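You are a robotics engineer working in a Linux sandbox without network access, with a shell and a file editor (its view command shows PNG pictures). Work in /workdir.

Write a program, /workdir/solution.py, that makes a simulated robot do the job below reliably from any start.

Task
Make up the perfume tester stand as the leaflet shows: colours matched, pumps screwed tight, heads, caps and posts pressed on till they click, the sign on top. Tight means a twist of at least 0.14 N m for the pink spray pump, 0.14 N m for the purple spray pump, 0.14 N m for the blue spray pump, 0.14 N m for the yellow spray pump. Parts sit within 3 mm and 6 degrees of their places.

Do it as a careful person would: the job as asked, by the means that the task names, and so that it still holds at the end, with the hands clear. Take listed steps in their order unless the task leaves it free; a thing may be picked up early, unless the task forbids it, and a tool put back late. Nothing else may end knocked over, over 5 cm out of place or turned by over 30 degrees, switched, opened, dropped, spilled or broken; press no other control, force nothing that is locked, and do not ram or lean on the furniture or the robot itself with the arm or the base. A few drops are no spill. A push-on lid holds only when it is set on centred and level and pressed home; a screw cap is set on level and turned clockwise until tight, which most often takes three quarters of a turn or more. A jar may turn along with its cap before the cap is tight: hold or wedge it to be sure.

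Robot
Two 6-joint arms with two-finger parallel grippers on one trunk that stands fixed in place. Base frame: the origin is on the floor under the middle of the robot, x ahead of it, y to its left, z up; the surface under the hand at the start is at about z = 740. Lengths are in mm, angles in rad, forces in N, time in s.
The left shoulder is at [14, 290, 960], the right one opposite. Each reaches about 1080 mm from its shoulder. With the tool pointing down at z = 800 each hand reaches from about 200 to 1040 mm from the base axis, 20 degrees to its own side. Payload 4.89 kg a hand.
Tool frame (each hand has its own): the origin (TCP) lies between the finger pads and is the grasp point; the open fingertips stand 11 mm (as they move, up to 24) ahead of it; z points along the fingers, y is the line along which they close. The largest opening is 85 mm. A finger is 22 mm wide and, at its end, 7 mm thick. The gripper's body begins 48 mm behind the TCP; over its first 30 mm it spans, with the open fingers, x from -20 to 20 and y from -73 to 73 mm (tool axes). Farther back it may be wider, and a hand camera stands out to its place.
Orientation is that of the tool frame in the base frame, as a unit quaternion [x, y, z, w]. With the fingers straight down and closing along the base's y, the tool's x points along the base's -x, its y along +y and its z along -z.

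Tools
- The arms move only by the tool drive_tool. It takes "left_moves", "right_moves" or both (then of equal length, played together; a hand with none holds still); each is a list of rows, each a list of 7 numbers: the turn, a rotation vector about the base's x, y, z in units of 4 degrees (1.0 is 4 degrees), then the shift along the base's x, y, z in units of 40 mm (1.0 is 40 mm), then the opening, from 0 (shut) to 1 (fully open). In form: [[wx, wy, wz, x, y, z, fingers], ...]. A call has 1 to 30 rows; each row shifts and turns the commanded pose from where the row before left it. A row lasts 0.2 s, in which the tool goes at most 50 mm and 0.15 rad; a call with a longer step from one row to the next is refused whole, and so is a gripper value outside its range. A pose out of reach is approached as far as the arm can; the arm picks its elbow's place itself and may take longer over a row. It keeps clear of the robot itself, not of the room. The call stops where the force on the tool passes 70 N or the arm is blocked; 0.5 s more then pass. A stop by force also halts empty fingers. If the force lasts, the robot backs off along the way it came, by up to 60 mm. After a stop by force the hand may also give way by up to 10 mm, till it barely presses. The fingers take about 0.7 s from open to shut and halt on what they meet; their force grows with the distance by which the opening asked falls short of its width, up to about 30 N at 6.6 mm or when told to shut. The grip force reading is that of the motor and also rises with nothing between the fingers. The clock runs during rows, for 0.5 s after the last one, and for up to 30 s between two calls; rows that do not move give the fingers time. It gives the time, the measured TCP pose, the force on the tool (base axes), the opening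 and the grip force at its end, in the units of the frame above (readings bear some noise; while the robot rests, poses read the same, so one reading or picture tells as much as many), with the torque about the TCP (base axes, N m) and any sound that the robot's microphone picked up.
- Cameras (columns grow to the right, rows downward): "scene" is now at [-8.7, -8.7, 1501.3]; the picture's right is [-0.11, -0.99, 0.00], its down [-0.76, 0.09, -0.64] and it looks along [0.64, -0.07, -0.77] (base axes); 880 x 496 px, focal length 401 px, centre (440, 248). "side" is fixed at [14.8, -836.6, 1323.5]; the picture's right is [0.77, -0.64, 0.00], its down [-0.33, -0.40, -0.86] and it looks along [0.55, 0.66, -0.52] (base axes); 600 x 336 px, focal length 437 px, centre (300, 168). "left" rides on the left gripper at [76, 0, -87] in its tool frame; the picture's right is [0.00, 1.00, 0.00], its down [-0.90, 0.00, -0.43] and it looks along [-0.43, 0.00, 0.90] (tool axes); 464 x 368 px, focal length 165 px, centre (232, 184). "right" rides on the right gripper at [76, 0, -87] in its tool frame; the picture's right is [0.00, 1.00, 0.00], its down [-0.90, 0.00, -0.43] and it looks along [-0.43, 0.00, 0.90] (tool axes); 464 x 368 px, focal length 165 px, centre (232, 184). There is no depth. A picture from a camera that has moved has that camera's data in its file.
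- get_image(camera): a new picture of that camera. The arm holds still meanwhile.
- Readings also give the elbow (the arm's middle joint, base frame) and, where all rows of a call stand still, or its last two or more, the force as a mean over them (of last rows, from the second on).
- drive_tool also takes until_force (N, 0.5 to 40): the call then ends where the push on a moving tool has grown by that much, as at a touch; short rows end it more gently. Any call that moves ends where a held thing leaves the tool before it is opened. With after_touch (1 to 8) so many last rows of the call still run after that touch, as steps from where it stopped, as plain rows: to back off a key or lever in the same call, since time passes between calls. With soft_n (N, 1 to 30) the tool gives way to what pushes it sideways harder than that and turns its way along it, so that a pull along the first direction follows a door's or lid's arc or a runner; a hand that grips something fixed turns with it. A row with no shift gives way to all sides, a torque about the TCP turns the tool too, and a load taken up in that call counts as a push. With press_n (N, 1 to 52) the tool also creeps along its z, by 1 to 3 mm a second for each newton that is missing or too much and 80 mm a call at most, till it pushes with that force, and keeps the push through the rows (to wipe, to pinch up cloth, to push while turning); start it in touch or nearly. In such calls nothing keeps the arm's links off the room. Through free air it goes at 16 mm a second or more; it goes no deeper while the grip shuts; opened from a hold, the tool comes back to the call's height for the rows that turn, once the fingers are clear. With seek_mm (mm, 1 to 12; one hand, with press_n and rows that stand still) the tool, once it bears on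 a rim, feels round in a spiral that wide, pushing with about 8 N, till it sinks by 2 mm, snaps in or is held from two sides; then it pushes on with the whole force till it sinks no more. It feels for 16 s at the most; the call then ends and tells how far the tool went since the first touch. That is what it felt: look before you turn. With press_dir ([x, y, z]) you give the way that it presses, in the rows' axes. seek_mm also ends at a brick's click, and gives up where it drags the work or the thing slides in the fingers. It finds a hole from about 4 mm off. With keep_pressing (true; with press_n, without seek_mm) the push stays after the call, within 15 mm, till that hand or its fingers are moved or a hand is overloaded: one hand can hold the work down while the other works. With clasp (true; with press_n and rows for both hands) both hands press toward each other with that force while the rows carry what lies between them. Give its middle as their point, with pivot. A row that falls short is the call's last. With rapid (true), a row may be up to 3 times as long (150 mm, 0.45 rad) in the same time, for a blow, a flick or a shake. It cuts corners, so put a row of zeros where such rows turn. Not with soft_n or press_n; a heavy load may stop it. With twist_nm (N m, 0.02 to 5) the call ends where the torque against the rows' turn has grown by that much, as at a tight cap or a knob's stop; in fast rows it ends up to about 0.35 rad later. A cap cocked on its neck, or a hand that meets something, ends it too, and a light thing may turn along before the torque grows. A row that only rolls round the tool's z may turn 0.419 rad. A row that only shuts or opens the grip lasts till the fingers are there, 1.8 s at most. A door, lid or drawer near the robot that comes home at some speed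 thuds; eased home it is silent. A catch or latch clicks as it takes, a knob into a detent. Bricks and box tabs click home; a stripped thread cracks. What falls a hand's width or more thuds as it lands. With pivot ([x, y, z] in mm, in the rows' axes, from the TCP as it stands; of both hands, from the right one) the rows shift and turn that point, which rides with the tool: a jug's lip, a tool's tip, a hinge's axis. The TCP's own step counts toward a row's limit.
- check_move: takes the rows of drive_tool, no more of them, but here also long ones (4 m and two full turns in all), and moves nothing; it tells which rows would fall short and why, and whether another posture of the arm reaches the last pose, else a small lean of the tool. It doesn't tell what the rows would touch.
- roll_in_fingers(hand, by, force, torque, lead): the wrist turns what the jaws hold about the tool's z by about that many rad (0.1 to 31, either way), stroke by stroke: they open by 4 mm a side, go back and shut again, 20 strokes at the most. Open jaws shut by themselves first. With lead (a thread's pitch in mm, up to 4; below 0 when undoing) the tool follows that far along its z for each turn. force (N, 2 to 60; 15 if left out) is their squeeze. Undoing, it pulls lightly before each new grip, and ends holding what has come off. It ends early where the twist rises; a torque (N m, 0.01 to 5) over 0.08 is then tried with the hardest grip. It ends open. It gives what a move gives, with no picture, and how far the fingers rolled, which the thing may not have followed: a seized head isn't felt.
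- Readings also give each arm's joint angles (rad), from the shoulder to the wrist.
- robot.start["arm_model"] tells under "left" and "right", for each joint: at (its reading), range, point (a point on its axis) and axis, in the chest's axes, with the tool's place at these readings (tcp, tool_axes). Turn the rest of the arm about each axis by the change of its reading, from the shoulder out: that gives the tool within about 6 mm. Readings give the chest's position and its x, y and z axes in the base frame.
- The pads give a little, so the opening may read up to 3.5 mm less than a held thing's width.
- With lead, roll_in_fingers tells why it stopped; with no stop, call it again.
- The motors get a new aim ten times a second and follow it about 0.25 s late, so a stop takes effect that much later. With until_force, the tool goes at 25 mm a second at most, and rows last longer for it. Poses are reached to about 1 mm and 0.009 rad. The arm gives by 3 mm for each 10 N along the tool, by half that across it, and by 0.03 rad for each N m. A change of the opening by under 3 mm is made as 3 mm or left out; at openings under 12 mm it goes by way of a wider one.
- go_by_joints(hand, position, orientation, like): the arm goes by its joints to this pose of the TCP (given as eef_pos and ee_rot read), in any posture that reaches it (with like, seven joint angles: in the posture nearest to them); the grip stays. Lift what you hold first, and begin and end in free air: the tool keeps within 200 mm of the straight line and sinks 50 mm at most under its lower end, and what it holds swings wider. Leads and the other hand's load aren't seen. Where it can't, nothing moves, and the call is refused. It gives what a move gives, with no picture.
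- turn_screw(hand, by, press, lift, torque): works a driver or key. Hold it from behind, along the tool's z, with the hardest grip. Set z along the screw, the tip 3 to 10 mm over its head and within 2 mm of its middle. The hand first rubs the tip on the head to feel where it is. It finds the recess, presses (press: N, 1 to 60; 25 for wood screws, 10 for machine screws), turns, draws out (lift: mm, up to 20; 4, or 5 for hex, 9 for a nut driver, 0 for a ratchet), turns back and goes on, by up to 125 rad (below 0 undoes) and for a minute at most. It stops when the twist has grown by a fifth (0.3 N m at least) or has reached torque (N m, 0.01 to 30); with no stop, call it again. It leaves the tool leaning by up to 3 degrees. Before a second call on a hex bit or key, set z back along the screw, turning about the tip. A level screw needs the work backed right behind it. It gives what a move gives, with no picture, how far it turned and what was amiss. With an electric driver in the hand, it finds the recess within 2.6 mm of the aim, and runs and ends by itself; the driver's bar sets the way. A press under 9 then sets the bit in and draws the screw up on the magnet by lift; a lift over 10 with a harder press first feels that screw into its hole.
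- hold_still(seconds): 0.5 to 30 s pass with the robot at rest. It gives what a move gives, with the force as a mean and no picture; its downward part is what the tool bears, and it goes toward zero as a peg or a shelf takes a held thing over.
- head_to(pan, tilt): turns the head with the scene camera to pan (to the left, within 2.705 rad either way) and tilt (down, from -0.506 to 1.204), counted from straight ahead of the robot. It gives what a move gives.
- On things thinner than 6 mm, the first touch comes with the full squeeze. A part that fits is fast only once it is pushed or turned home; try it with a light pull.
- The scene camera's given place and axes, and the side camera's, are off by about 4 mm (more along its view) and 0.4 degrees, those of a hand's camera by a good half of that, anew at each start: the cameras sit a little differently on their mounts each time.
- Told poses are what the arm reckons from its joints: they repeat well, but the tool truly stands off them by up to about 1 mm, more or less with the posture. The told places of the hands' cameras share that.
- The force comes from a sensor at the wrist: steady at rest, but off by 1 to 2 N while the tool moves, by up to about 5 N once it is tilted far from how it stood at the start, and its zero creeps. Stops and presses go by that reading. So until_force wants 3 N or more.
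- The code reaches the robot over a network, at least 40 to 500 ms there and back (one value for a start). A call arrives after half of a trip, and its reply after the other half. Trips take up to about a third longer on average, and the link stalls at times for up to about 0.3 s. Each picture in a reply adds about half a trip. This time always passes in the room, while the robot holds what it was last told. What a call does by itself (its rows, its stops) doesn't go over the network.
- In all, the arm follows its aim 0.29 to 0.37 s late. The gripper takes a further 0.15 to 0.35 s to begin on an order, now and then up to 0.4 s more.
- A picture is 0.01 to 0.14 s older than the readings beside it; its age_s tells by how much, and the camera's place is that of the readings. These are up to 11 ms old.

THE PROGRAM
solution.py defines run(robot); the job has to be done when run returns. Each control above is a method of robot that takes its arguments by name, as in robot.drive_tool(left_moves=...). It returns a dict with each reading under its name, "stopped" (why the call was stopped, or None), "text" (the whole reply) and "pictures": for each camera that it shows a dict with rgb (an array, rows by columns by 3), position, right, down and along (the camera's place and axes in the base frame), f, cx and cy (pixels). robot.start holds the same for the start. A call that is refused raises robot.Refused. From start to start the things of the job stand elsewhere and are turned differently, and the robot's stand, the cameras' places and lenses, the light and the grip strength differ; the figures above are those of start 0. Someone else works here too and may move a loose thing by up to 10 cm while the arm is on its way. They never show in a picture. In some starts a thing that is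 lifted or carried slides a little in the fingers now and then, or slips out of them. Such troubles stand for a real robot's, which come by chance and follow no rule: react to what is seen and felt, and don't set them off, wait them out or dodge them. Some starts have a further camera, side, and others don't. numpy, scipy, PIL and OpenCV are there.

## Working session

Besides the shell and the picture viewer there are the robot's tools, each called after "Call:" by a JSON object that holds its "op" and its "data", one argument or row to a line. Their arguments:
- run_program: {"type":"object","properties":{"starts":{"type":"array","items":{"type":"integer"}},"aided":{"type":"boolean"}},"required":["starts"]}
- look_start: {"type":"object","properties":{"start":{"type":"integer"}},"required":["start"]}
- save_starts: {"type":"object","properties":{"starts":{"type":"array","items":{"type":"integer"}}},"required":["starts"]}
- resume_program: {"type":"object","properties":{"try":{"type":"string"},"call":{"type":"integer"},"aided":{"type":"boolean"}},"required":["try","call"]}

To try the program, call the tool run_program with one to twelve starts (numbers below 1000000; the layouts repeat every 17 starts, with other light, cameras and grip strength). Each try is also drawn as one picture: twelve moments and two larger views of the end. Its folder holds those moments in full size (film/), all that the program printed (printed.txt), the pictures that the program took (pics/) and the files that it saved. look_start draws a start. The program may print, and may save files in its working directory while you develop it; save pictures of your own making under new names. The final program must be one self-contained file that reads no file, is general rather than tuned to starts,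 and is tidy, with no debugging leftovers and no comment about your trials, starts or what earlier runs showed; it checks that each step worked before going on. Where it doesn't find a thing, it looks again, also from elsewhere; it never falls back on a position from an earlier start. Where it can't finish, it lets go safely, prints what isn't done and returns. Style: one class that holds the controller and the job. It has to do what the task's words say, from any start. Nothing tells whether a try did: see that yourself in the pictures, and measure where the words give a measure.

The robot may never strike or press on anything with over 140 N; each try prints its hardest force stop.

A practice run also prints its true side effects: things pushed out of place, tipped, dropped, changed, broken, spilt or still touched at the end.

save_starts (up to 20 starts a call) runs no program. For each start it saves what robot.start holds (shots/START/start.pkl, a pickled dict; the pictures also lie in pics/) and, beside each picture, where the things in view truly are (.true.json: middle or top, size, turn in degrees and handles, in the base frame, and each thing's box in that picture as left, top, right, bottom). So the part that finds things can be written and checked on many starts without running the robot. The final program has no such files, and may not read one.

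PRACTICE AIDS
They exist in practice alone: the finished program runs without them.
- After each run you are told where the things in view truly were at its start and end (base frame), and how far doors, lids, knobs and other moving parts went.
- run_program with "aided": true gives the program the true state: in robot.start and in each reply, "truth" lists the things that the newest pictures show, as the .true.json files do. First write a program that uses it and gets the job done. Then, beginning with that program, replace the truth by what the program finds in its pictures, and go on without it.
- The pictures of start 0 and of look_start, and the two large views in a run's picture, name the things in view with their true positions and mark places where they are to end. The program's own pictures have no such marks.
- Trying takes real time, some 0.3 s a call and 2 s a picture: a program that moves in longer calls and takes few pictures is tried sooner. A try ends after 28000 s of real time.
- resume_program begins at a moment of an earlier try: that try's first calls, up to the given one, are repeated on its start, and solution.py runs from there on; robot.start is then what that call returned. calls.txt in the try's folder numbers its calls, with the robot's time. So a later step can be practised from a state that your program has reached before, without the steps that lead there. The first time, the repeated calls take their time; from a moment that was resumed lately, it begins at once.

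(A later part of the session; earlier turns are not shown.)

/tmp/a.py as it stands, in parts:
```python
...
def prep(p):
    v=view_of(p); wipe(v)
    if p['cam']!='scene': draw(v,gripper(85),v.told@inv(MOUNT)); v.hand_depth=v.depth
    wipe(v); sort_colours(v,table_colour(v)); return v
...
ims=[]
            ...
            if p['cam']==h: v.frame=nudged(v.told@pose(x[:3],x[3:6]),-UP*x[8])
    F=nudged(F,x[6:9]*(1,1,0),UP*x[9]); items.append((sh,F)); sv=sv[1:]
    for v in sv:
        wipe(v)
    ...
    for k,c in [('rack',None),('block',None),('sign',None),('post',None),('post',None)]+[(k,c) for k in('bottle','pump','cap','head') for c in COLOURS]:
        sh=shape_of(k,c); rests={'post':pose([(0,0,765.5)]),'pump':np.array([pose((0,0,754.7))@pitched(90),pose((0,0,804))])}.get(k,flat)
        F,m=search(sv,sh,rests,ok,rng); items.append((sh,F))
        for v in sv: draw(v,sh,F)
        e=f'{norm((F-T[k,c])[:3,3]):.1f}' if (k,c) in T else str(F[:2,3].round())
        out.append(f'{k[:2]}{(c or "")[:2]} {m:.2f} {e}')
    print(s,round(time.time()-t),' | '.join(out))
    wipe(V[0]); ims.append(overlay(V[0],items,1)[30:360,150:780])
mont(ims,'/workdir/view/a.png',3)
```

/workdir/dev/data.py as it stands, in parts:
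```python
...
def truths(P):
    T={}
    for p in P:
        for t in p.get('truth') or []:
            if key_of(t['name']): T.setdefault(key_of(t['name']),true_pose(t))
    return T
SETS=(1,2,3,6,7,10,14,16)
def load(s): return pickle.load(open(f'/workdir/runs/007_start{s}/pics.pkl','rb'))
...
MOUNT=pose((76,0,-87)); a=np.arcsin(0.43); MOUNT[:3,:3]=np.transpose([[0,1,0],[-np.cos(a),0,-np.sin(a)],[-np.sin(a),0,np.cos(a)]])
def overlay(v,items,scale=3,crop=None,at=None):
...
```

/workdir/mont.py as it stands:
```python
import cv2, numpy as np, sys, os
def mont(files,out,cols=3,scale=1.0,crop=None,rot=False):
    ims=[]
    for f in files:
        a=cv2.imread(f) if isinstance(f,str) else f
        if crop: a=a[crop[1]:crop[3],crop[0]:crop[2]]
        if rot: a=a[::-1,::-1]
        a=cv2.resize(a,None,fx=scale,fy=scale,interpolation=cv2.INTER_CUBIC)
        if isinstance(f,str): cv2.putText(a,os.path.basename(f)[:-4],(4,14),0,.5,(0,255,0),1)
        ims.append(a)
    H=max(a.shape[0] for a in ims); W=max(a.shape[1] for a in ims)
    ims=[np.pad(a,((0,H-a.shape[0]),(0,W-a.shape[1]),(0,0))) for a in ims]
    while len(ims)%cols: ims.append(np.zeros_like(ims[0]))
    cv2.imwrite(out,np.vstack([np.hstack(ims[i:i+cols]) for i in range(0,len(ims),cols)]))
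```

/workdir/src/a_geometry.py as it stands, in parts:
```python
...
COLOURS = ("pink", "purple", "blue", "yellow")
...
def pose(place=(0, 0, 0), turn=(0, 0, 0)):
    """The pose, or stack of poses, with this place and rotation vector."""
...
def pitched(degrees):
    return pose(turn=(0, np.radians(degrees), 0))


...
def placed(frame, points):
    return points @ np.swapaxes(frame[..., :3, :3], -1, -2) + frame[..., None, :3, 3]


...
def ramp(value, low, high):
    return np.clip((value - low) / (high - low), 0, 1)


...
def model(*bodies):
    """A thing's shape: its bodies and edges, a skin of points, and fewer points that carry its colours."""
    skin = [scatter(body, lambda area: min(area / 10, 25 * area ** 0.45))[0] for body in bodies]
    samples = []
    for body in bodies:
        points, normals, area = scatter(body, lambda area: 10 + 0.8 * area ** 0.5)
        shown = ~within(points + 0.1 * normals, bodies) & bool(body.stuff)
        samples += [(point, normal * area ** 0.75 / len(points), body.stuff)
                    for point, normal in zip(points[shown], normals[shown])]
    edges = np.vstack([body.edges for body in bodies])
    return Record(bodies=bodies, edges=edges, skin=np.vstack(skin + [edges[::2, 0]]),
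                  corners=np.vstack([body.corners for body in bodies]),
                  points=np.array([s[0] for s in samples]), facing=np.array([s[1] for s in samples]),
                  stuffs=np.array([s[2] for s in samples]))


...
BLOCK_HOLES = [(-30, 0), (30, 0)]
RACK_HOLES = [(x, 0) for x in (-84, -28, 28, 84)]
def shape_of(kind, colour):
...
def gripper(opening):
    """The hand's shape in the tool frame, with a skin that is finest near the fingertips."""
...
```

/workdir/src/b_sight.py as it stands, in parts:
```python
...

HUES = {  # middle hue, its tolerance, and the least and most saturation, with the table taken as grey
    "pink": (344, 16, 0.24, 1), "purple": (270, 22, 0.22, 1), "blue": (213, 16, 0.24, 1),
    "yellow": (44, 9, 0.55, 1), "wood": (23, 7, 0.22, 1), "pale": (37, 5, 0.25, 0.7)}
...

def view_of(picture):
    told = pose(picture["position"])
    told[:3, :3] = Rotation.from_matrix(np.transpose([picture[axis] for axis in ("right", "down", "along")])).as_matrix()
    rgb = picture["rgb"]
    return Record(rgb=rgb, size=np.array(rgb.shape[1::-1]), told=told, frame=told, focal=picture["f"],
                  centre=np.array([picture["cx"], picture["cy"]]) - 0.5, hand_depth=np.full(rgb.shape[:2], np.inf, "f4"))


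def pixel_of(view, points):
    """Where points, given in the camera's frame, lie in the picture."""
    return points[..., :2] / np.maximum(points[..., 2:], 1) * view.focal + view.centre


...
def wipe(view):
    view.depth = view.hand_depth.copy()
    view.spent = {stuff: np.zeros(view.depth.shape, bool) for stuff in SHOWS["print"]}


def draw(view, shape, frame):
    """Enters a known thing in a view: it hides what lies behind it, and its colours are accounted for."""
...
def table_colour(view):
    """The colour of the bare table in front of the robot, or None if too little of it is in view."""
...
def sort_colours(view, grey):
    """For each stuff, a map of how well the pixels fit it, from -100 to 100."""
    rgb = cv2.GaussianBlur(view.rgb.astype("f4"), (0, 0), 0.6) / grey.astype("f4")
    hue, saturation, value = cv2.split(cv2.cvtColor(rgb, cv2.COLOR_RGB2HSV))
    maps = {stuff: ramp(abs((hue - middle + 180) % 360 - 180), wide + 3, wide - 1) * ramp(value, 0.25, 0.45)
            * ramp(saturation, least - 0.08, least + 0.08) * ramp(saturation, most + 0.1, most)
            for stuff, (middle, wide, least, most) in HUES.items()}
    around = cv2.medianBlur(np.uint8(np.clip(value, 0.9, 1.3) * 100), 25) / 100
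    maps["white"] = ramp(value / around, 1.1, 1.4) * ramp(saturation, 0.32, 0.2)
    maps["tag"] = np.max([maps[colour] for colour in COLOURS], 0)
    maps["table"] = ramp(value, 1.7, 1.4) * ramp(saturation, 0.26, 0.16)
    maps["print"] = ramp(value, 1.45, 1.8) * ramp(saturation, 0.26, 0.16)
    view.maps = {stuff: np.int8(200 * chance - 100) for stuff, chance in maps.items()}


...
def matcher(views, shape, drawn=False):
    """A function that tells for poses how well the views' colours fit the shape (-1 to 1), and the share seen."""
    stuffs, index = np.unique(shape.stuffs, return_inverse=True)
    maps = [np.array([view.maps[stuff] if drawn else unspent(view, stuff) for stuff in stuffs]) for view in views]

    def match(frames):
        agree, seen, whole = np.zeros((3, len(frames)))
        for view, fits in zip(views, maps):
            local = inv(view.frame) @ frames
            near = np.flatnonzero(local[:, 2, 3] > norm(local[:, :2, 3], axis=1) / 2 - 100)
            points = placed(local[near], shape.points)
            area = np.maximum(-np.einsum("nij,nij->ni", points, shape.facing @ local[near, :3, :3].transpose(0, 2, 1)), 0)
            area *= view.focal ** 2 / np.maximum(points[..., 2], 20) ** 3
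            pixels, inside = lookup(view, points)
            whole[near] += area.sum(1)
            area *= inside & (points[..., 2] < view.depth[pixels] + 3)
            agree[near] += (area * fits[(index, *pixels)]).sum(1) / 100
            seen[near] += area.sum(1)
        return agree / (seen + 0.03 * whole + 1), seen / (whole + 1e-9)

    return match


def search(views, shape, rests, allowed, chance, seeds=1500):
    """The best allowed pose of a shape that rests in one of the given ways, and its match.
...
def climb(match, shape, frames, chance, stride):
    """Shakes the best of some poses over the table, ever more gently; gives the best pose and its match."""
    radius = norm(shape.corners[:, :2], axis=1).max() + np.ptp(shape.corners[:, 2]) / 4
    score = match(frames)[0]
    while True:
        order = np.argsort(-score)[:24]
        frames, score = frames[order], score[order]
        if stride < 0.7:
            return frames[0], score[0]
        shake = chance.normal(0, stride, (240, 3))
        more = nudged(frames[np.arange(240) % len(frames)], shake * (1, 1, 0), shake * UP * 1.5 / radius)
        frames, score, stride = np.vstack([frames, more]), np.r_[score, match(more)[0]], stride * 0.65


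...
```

View /workdir/start0/pics/000_scene.png

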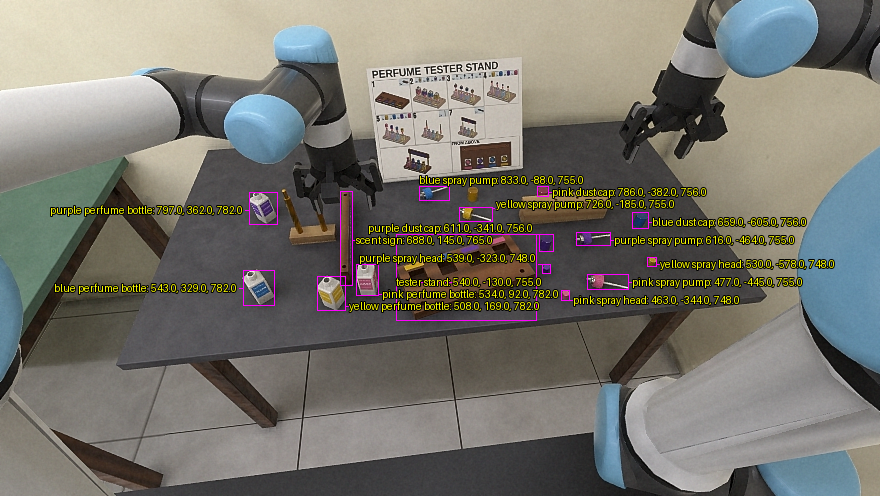

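```bash
cd /workdir; python - <<'E'
import re
p='src/b_sight.py'; s=open(p).read()
a=s.index('HUES = {'); b=s.index('def view_of')
s=s[:a]+'''HUES = {  # ranges of hue and of saturation, with the table taken as grey
    "pink": [(327, 361, 0.24, 1.1)], "purple": [(247, 293, 0.22, 1.1)], "blue": [(196, 230, 0.24, 1.1)],
    "yellow": [(41, 55, 0.3, 1.1), (31, 50, 0.6, 1.1)], "wood": [(15, 31, 0.22, 1.1)], "pale": [(30, 42, 0.25, 0.66)]}
SHOWS = {"tag": COLOURS, "print": (*HUES, "white", "table")}


'''+s[b:]
a=s.index('    maps = {stuff: ramp(abs((hue'); b=s.index('    around = cv2')
s=s[:a]+'''    maps = {stuff: ramp(value, 0.25, 0.45) * np.max([
        ramp(abs((hue - (low + high) / 2 + 180) % 360 - 180) - (high - low) / 2, 2, -2)
        * ramp(saturation - least, -0.08, 0.08) * ramp(saturation - most, 0.05, -0.05)
        for low, high, least, most in ranges], 0) for stuff, ranges in HUES.items()}
'''+s[b:]
s=s.replace('''        return agree / (seen + 0.03 * whole + 1), seen / (whole + 1e-9)''','''        return agree / (seen + glimpse), seen / (whole + glimpse)''')
s=s.replace('''for view in views]

    def match''','''for view in views]
    glimpse = 0.01 * norm(shape.facing, axis=1).sum()

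    def match''')
s=s.replace('''        order = np.argsort(-score)[:24]
''','''        order = np.argsort(-score)[:400]
        rivals = np.tril(norm(frames[order, None, :3, 3] - frames[order, :3, 3], axis=2) < 30, -1).sum(1)
        order = order[rivals < (5 if stride > 2 else 24)][:24]
''')
open(p,'w').write(s)
p='src/a_geometry.py'; s=open(p).read()
s=s.replace("normal * area ** 0.75 / len(points)","normal * 8 * area ** 0.6 / len(points)")
open(p,'w').write(s)
s=open('/tmp/a.py').read()
s=s.replace("np.array([pose((0,0,754.7))@pitched(90),pose((0,0,804))])","np.array([pose((0,0,754.7))@pitched(90)])")
s=s.replace("F,m=search(sv,sh,rests,ok,rng); items.append((sh,F))","""F,m=search(sv,sh,rests,ok,rng)
        if k in('pump','post'):
            G=items[2 if k=='pump' else 3][1]@pose([(*h,64 if k=='pump' else 25.5) for h in (RACK_HOLES if k=='pump' else BLOCK_HOLES)]); G,g=climb(matcher(sv,sh),sh,G,rng,2)
            if g>m: F,m=G,g
        items.append((sh,F))""")
open('/tmp/a.py','w').write(s)
E
time python /tmp/a.py
python - <<'E'
import sys; sys.path.insert(0,'/workdir/dev')
from data import *
for s in (1,2,7):
    P=load(s); out=[]
    for p in P:
        v=view_of(p); wipe(v)
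        if p['cam']!='scene': draw(v,gripper(85),v.told@inv(MOUNT))
        c=table_colour(v); out.append(str(c.astype(int)))
    print(s,' '.join(out[1:13]))
st=pickle.load(open('/workdir/shots/0/start.pkl','rb')); print(st['arm_model']['left']); print([k for k in st])
E
```

```text
1 6 leaflet 0.58 | ra 0.81 [ 711. -265.] | bl 0.68 [712. 387.] | si 0.71 829.5 | po 0.62 [710. 410.] | po 0.62 [710. 351.] | bopi 0.63 0.4 | bopu 0.70 0.3 | bobl 0.53 1.4 | boye 0.63 0.4 | pupi 0.81 1.2 | pupu 0.43 247.9 | publ 0.92 1.5 | puye 0.76 1.8 | capi 0.92 1.1 | capu 0.00 251.6 | cabl 0.94 0.3 | caye 0.61 [ 793. -192.] | hepi 0.91 1.5 | hepu 0.87 2.3 | hebl 0.95 2.6 | heye 0.90 [ 583. -177.]
2 7 leaflet 0.61 | ra 0.93 [ 760. -367.] | bl 0.63 [760. 283.] | si 0.76 930.0 | po 0.58 [759. 310.] | po 0.41 [759. 252.] | bopi 0.74 2.6 | bopu 0.65 1.7 | bobl 0.61 1.9 | boye 0.60 2.5 | pupi 0.78 15.4 | pupu 0.75 3.3 | publ 0.85 12.4 | puye 0.82 3.0 | capi 0.54 2.0 | capu 0.90 2.5 | cabl 0.94 3.2 | caye 0.45 [ 673. -453.] | hepi 0.95 2.8 | hepu 0.93 3.6 | hebl 0.96 3.4 | heye 0.91 [ 819. -301.]
3 8 leaflet 0.61 | ra 0.96 [ 761. -417.] | bl 0.54 [763. 227.] | si 0.81 873.4 | po 0.61 [759. 201.] | po 0.49 [760. 259.] | bopi 0.64 0.7 | bopu 0.61 0.6 | bobl 0.57 0.8 | boye 0.51 0.3 | pupi 0.83 1.8 | pupu 0.80 1.0 | publ 0.83 0.8 | puye 0.77 0.6 | capi 0.63 3.0 | capu 0.84 0.5 | cabl 0.76 1.2 | caye 0.45 0.5 | hepi 0.95 1.4 | hepu 0.96 0.5 | hebl 0.93 0.3 | heye 0.79 2.7
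6 8 leaflet 0.62 | ra 0.96 [ 760. -467.] | bl 0.59 [764. 182.] | si 0.66 857.1 | po 0.60 [761. 210.] | po 0.49 [759. 151.] | bopi 0.73 1.5 | bopu 0.78 0.9 | bobl 0.80 1.5 | boye 0.77 0.2 | pupi 0.82 1.6 | pupu 0.89 0.4 | publ 0.79 0.8 | puye 0.85 2.1 | capi 0.94 2.1 | capu 0.95 1.3 | cabl 0.97 0.9 | caye 0.78 [ 585. -519.] | hepi 0.97 2.2 | hepu 0.97 1.7 | hebl 0.98 1.2 | heye 0.97 [ 901. -322.]
7 7 leaflet 0.66 | ra 0.97 [ 660. -364.] | bl 0.78 [659. 281.] | si 0.54 4.7 | po 0.40 [660. 251.] | po 0.38 [661. 310.] | bopi 0.67 2.2 | bopu 0.49 0.8 | bobl 0.63 1.0 | boye 0.48 4.4 | pupi 0.85 0.5 | pupu 0.93 1.9 | publ 0.75 1.4 | puye 0.78 2.7 | capi 0.94 1.0 | capu 0.92 2.1 | cabl 0.90 1.2 | caye 0.68 [ 484. -323.] | hepi 0.93 2.8 | hepu 0.95 1.4 | hebl 0.96 1.6 | heye 0.94 [ 674. -516.]
10 7 leaflet 0.63 | ra 0.97 [ 661. -414.] | bl 0.71 [661. 230.] | si 0.76 848.4 | po 0.67 [659. 261.] | po 0.51 [659. 200.] | bopi 0.65 1.3 | bopu 0.76 0.7 | bobl 0.74 0.7 | boye 0.69 1.7 | pupi 0.87 0.7 | pupu 0.77 1.1 | publ 0.85 1.2 | puye 0.87 1.7 | capi 0.95 1.0 | capu 0.90 1.5 | cabl 0.81 0.5 | caye 0.60 0.9 | hepi 0.97 0.9 | hepu 0.95 1.6 | hebl 0.96 1.3 | heye 0.96 [ 568. -654.]
14 8 leaflet 0.59 | ra 0.97 [ 762. -365.] | bl 0.62 [761. 281.] | si 0.73 815.9 | po 0.62 [760. 309.] | po 0.47 [760. 250.] | bopi 0.71 0.5 | bopu 0.73 0.6 | bobl 0.72 0.2 | boye 0.65 0.3 | pupi 0.81 0.7 | pupu 0.74 1.3 | publ 0.88 1.4 | puye 0.88 1.3 | capi 0.73 1.2 | capu 0.88 1.0 | cabl 0.96 1.1 | caye 0.57 [ 882. -393.] | hepi 0.96 1.8 | hepu 0.94 0.3 | hebl 0.96 1.1 | heye 0.95 [ 831. -354.]
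16 8 leaflet 0.65 | ra 0.96 [ 812. -316.] | bl 0.68 [812. 330.] | si 0.65 2.3 | po 0.64 [809. 301.] | po 0.49 [811. 362.] | bopi 0.71 1.4 | bopu 0.70 1.1 | bobl 0.72 0.5 | boye 0.60 1.7 | pupi 0.82 1.1 | pupu 0.72 1.6 | publ 0.81 0.9 | puye 0.84 1.2 | capi 0.89 1.7 | capu 0.85 2.3 | cabl 0.79 0.2 | caye 0.66 [ 635. -364.] | hepi 0.94 1.2 | hepu 0.96 0.4 | hebl 0.96 1.6 | heye 0.94 0.5
1 [89 86 86] [107 104 105] [101  98  98] [98 94 94] [106 102 103] [98 94 94] [87 83 83] [102  98  99] [100  97  97] [98 94 94] [97 93 94] [99 95 96]
2 [70 76 86] [74 80 91] [72 78 88] [64 70 77] [74 80 90] [72 78 87] [64 69 77] [68 74 82] [73 78 86] [78 84 92] [69 74 83] [73 80 90]
7 [99 92 93] [112 104 107] [94 87 89] [102  95  97] [103  95  97] [99 92 93] [95 88 89] [89 83 84] [95 88 90] [89 82 84] [89 82 82] [92 85 86]
{'at': [0.34418, 0.24417, 0.0, 1.68861, 1.93278, 1.57184, 0.34191], 'range': [[-2.96706, 2.96706], [-1.65806, 1.95477], [0.0, 0.0], [0.03491, 2.86234], [-1.15192, 4.76475], [-2.96706, 2.96706], [-3.05433, 3.05433]], 'point': [[60.0, 420.0, 0.0], [13.4, 290.1, 0.0], [13.4, 290.1, 0.0], [154.4, 378.7, 412.4], [499.5, 255.0, 273.6], [456.6, 135.5, 273.6], [550.8, 101.8, 173.5]], 'axis': [[0.0, 0.0, -1.0], [0.3375, 0.9413, 0.0], [0.0, 0.0, 0.0], [0.3375, 0.9413, 0.0], [-0.3375, -0.9413, 0.0], [0.9413, -0.3375, -0.0001], [-0.0003, -0.001, 1.0]], 'slides': [False, False, False, False, False, False, False], 'tcp': [550.8, 102.0, 31.5], 'tool_axes': [[-1.0, 0.0023, -0.0003], [0.0023, 1.0, 0.001], [0.0003, 0.001, -1.0]]}
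['stopped', 'text', 'time_s', 'left_eef_pos', 'left_ee_rot', 'left_ft_force', 'left_wrist_torque', 'left_gripper_width', 'left_finger_force', 'left_joint angles', 'left_elbow', 'right_eef_pos', 'right_ee_rot', 'right_ft_force', 'right_wrist_torque', 'right_gripper_width', 'right_finger_force', 'right_joint angles', 'right_elbow', 'chest position', 'chest axes', 'head pan, tilt', 'pictures', 'arm_model']
real	1m23.848s
user	1m33.413s
sys	0m0.792s
```

```bash
cd /workdir; cat > /tmp/b.py <<'E'
import sys; sys.path.insert(0,'/workdir/dev')
from data import *
exec(open('/tmp/a.py').read().split('for s in SETS')[0])
for s in (1,3):
    P=load(s); T=truths(P); V=[prep(p) for p in P if p['tag']=='survey']
    for v in V: draw(v,shape_of('stand',None),T['stand',None])
    sh=shape_of('sign',None); F,m=search(V,sh,flat,ok,rng)
    print(s,F[:3,3],m,matcher(V,sh)(np.array([F,T['sign',None]])))
    sc=[matcher([v],sh)(F[None])[1][0] for v in V]; v=V[int(np.argmax(sc))]
    ims.append(overlay(v,[(sh,F),(sh,T['sign',None])],1))
    ims.append(cv2.cvtColor(np.uint8(v.maps['wood']+100),cv2.COLOR_GRAY2BGR))
mont(ims,'/workdir/view/a.png',4)
E
python /tmp/b.py
```

```text
1 [389.95 768.55 740.  ] 0.7745562984067351 (array([0.77, 0.52]), array([0.06, 0.59]))
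3 [419.26 667.24 740.  ] 0.7299224715955683 (array([0.73, 0.51]), array([0.1 , 0.58]))
```

View /workdir/view/a.png

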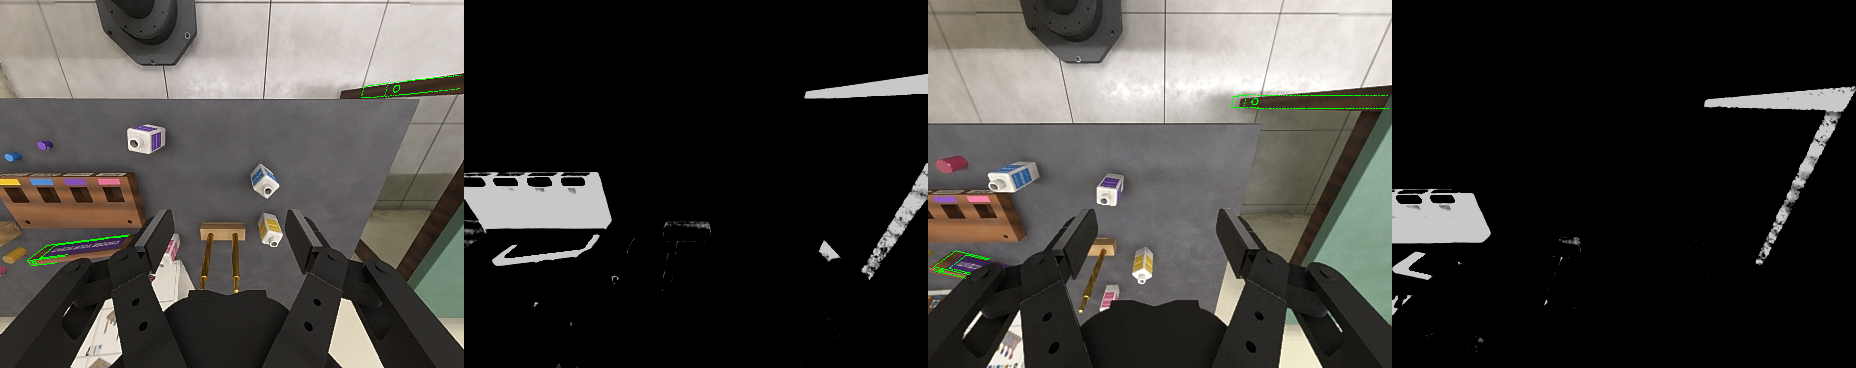

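```bash
cd /workdir; sed -i 's/glimpse = 0.01 \* norm/glimpse = 0.03 * norm/; s|return agree / (seen + glimpse), seen / (whole + glimpse)|return agree / (seen + 0.08 * whole + glimpse), seen / (whole + glimpse)|' src/b_sight.py
python - <<'E'
s=open('/tmp/a.py').read()
s=s.replace("; sv=sv[1:]\n","\n").replace("        sh=shape_of(k,c); rests","        if k=='post' and len(sv)==13: sv=sv[1:]\n        sh=shape_of(k,c); rests")
s=s.replace("    wipe(V[0]); ims.append","    if s==2: zz=[overlay(v,[it for it in items[11:15:2]],4,300,pixel_of(v,placed(inv(v.frame),items[11][1][None,:3,3]))[0]) for v in sv if (wipe(v) or matcher([v],items[11][0])(items[11][1][None])[1][0]>.3)]; mont(zz,'/workdir/view/b.png',4); print([t for p in P[:1] for t in p['truth'] if 'pump' in t['name']]); print(items[11][1],items[13][1])\n    wipe(V[0]); ims.append")
open('/tmp/a.py','w').write(s)
E
python /tmp/a.py
```

```text
1 8 leaflet 0.37 | ra 0.70 [ 712. -266.] | bl 0.58 [712. 387.] | si 0.50 0.5 | po 0.43 [710. 350.] | po 0.36 [710. 410.] | bopi 0.54 1.1 | bopu 0.35 0.1 | bobl 0.30 1.2 | boye 0.49 2.4 | pupi 0.57 1.0 | pupu 0.26 246.7 | publ 0.67 1.4 | puye 0.56 1.8 | capi 0.77 1.0 | capu 0.02 1.4 | cabl 0.71 0.8 | caye 0.51 [ 793. -192.] | hepi 0.75 1.2 | hepu 0.60 2.2 | hebl 0.70 2.3 | heye 0.68 [ 583. -177.]
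2 8 leaflet 0.42 | ra 0.80 [ 760. -365.] | bl 0.56 [760. 283.] | si 0.47 3.1 | po 0.43 [760. 251.] | po 0.37 [759. 309.] | bopi 0.60 2.1 | bopu 0.39 2.3 | bobl 0.40 1.9 | boye 0.47 2.1 | pupi 0.56 15.6 | pupu 0.63 3.4 | publ 0.58 11.5 | puye 0.71 3.0 | capi 0.40 2.2 | capu 0.76 2.7 | cabl 0.66 3.2 | caye 0.38 [ 674. -453.] | hepi 0.68 2.1 | hepu 0.80 2.1 | hebl 0.73 3.2 | heye 0.75 [ 819. -300.]
[{'name': 'pink spray pump', 'centre': [555.0, -52.0, 754.0], 'size': [29.0, 29.0, 90.0], 'yaw': -10.0, 'tilt': 90, 'foot_top_z': [736.0, 772.0]}, {'name': 'purple spray pump', 'centre': [783.0, -225.0, 755.0], 'size': [29.0, 29.0, 90.0], 'yaw': -45.0, 'tilt': 90, 'foot_top_z': [740.0, 769.0]}, {'name': 'blue spray pump', 'centre': [539.0, 18.0, 754.0], 'size': [29.0, 29.0, 90.0], 'yaw': 160.0, 'tilt': 90, 'foot_top_z': [736.0, 772.0]}, {'name': 'yellow spray pump', 'centre': [676.0, -271.0, 755.0], 'size': [29.0, 29.0, 90.0], 'yaw': -62.0, 'tilt': 90, 'foot_top_z': [740.0, 769.0]}]
[[  0.    -0.99   0.16 553.77]
 [  0.     0.16   0.99 -42.76]
 [ -1.     0.     0.   754.7 ]
 [  0.     0.     0.     1.  ]] [[ -0.     0.94  -0.33 533.35]
 [ -0.    -0.33  -0.94  10.62]
 [ -1.     0.     0.   754.7 ]
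 [  0.     0.     0.     1.  ]]
3 8 leaflet 0.40 | ra 0.80 [ 761. -416.] | bl 0.49 [762. 229.] | si 0.52 1.4 | po 0.50 [760. 260.] | po 0.46 [759. 200.] | bopi 0.50 0.5 | bopu 0.43 0.4 | bobl 0.36 0.3 | boye 0.42 0.9 | pupi 0.67 1.8 | pupu 0.65 0.9 | publ 0.59 1.0 | puye 0.60 0.9 | capi 0.42 2.8 | capu 0.64 0.8 | cabl 0.62 1.1 | caye 0.30 1.1 | hepi 0.67 1.0 | hepu 0.71 2.7 | hebl 0.74 0.8 | heye 0.65 2.8
6 8 leaflet 0.41 | ra 0.80 [ 760. -462.] | bl 0.51 [764. 183.] | si 0.48 1.2 | po 0.47 [761. 210.] | po 0.33 [759. 151.] | bopi 0.43 1.6 | bopu 0.64 1.5 | bobl 0.45 1.4 | boye 0.48 0.6 | pupi 0.59 1.4 | pupu 0.67 0.8 | publ 0.64 1.0 | puye 0.61 2.3 | capi 0.81 1.3 | capu 0.70 1.7 | cabl 0.68 2.3 | caye 0.54 [ 584. -516.] | hepi 0.70 1.0 | hepu 0.82 2.2 | hebl 0.81 0.8 | heye 0.80 [ 901. -322.]
7 8 leaflet 0.48 | ra 0.78 [ 661. -364.] | bl 0.62 [659. 280.] | si 0.41 4.0 | po 0.18 [661. 309.] | po 0.24 [661. 251.] | bopi 0.44 2.7 | bopu 0.24 1.9 | bobl 0.50 2.0 | boye 0.14 1.9 | pupi 0.73 0.6 | pupu 0.69 2.0 | publ 0.52 1.3 | puye 0.67 2.6 | capi 0.52 0.8 | capu 0.70 2.0 | cabl 0.75 0.3 | caye 0.48 [ 484. -323.] | hepi 0.48 1.6 | hepu 0.65 1.8 | hebl 0.64 1.1 | heye 0.78 [ 673. -516.]
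10 7 leaflet 0.42 | ra 0.78 [ 661. -414.] | bl 0.59 [660. 231.] | si 0.42 5.8 | po 0.32 [660. 261.] | po 0.25 [660. 202.] | bopi 0.57 0.2 | bopu 0.42 0.9 | bobl 0.43 1.1 | boye 0.38 1.2 | pupi 0.64 1.7 | pupu 0.36 2.6 | publ 0.72 0.9 | puye 0.64 1.8 | capi 0.62 1.1 | capu 0.39 2.1 | cabl 0.69 0.5 | caye 0.49 2.0 | hepi 0.69 1.6 | hepu 0.83 2.1 | hebl 0.76 1.1 | heye 0.62 [ 568. -654.]
14 8 leaflet 0.36 | ra 0.81 [ 761. -364.] | bl 0.53 [760. 280.] | si 0.45 3.1 | po 0.48 [760. 250.] | po 0.42 [760. 309.] | bopi 0.48 0.6 | bopu 0.44 0.5 | bobl 0.61 1.2 | boye 0.40 0.8 | pupi 0.69 1.0 | pupu 0.63 1.2 | publ 0.66 1.3 | puye 0.63 1.4 | capi 0.62 1.5 | capu 0.69 0.8 | cabl 0.79 1.0 | caye 0.45 [ 882. -393.] | hepi 0.72 1.1 | hepu 0.77 0.4 | hebl 0.81 0.3 | heye 0.78 [ 831. -353.]
16 8 leaflet 0.44 | ra 0.80 [ 812. -315.] | bl 0.56 [810. 333.] | si 0.54 6.0 | po 0.46 [809. 299.] | po 0.31 [811. 360.] | bopi 0.42 1.2 | bopu 0.58 1.3 | bobl 0.56 0.9 | boye 0.43 0.9 | pupi 0.68 1.1 | pupu 0.48 107.6 | publ 0.70 0.4 | puye 0.64 0.4 | capi 0.68 2.0 | capu 0.45 117.2 | cabl 0.68 0.6 | caye 0.47 [ 635. -364.] | hepi 0.68 1.7 | hepu 0.73 0.2 | hebl 0.77 1.8 | heye 0.81 0.5
```

View /workdir/view/b.png

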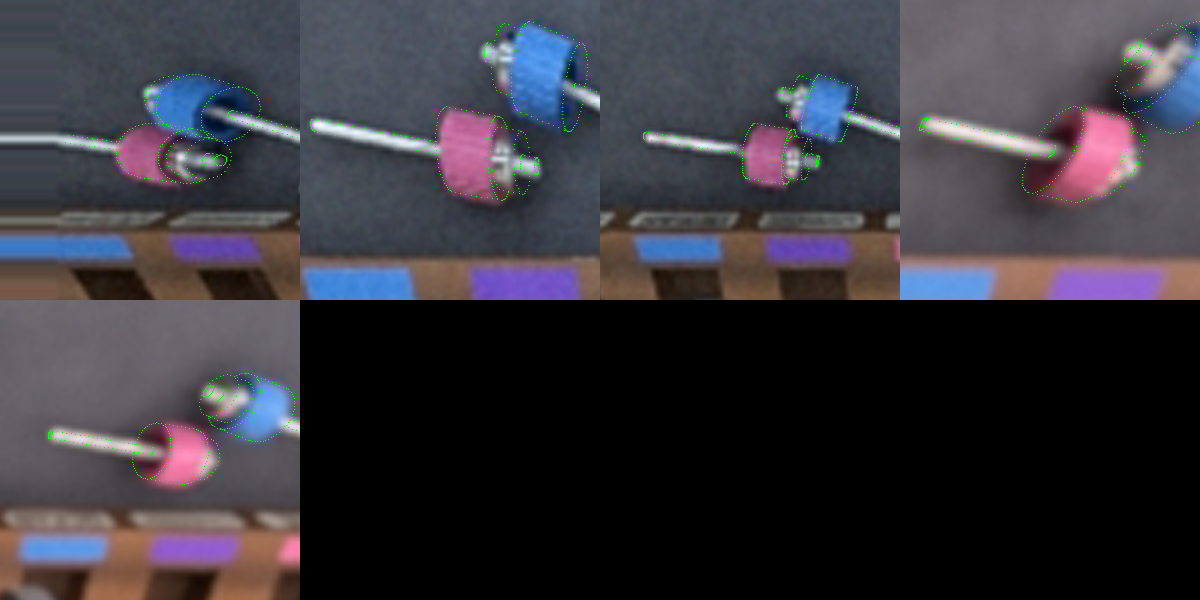

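```bash
cd /workdir; cat > /tmp/b.py <<'E'
import sys; sys.path.insert(0,'/workdir/dev')
from data import *
exec(open('/tmp/a.py').read().split('for s in SETS')[0])
for s in (1,16):
    P=load(s); T=truths(P); V=[prep(p) for p in P if p['tag']=='survey']
    for v in V: draw(v,shape_of('stand',None),T['stand',None])
    for k in ('pump','cap'):
        sh=shape_of(k,'purple'); F=T[k,'purple']; print(s,k,F[:3,3],F[:3,2],climb(matcher(V,sh),sh,F[None],rng,3)[1])
        sc=np.array([matcher([v],sh)(F[None]) for v in V])[...,0]; print(sc.T)
        for i in np.argsort(-sc[:,1])[:3]:
            v=V[i]; at=pixel_of(v,placed(inv(v.frame),F[None,:3,3]))[0]; ims.append(overlay(v,[(sh,F)],3,200,at))
            v.rgb=np.dstack([v.maps['purple']+100,v.maps['white']+100,0*v.maps['white']]).astype('u1'); ims.append(overlay(v,[(sh,F)],3,200,at)); v.rgb=[p for p in P if p['tag']=='survey'][i]['rgb']
mont(ims,'/workdir/view/a.png',6)
E
python /tmp/b.py
```

```text
1 pump [ 711. -294.  803.] [0. 0. 1.] 0.020053526738128463
[[ 0.    0.    0.    0.    0.1   0.06 -0.22 -0.03  0.06 -0.19 -0.3  -0.06]
 [ 0.    0.    0.    0.    0.64  0.69  0.1   0.77  0.89  0.81  0.65  0.62]]
1 cap [ 470. -299.  740.] [0. 0. 1.] 0.5320356406336579
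[[0.   0.   0.   0.   0.   0.58 0.62 0.43 0.   0.   0.39 0.5 ]
 [0.   0.   0.   0.   0.   0.8  0.76 0.22 0.   0.   0.29 0.66]]
16 pump [ 872.25 -261.74  755.  ] [ 0.22 -0.97  0.  ] 0.12654919258734437
[[-0.03  0.    0.    0.42  0.05  0.    0.   -0.19  0.29  0.34 -0.24 -0.53]
 [ 0.4   0.    0.    0.79  0.69  0.    0.    0.64  0.74  0.69  0.61  0.55]]
16 cap [ 925. -168.  740.] [0. 0. 1.] 0.5660276362727601
[[ 0.   -0.1   0.    0.61  0.    0.    0.    0.39  0.48  0.48  0.41  0.11]
 [ 0.    0.6   0.    0.7   0.    0.    0.    0.63  0.74  0.62  0.56  0.51]]
```

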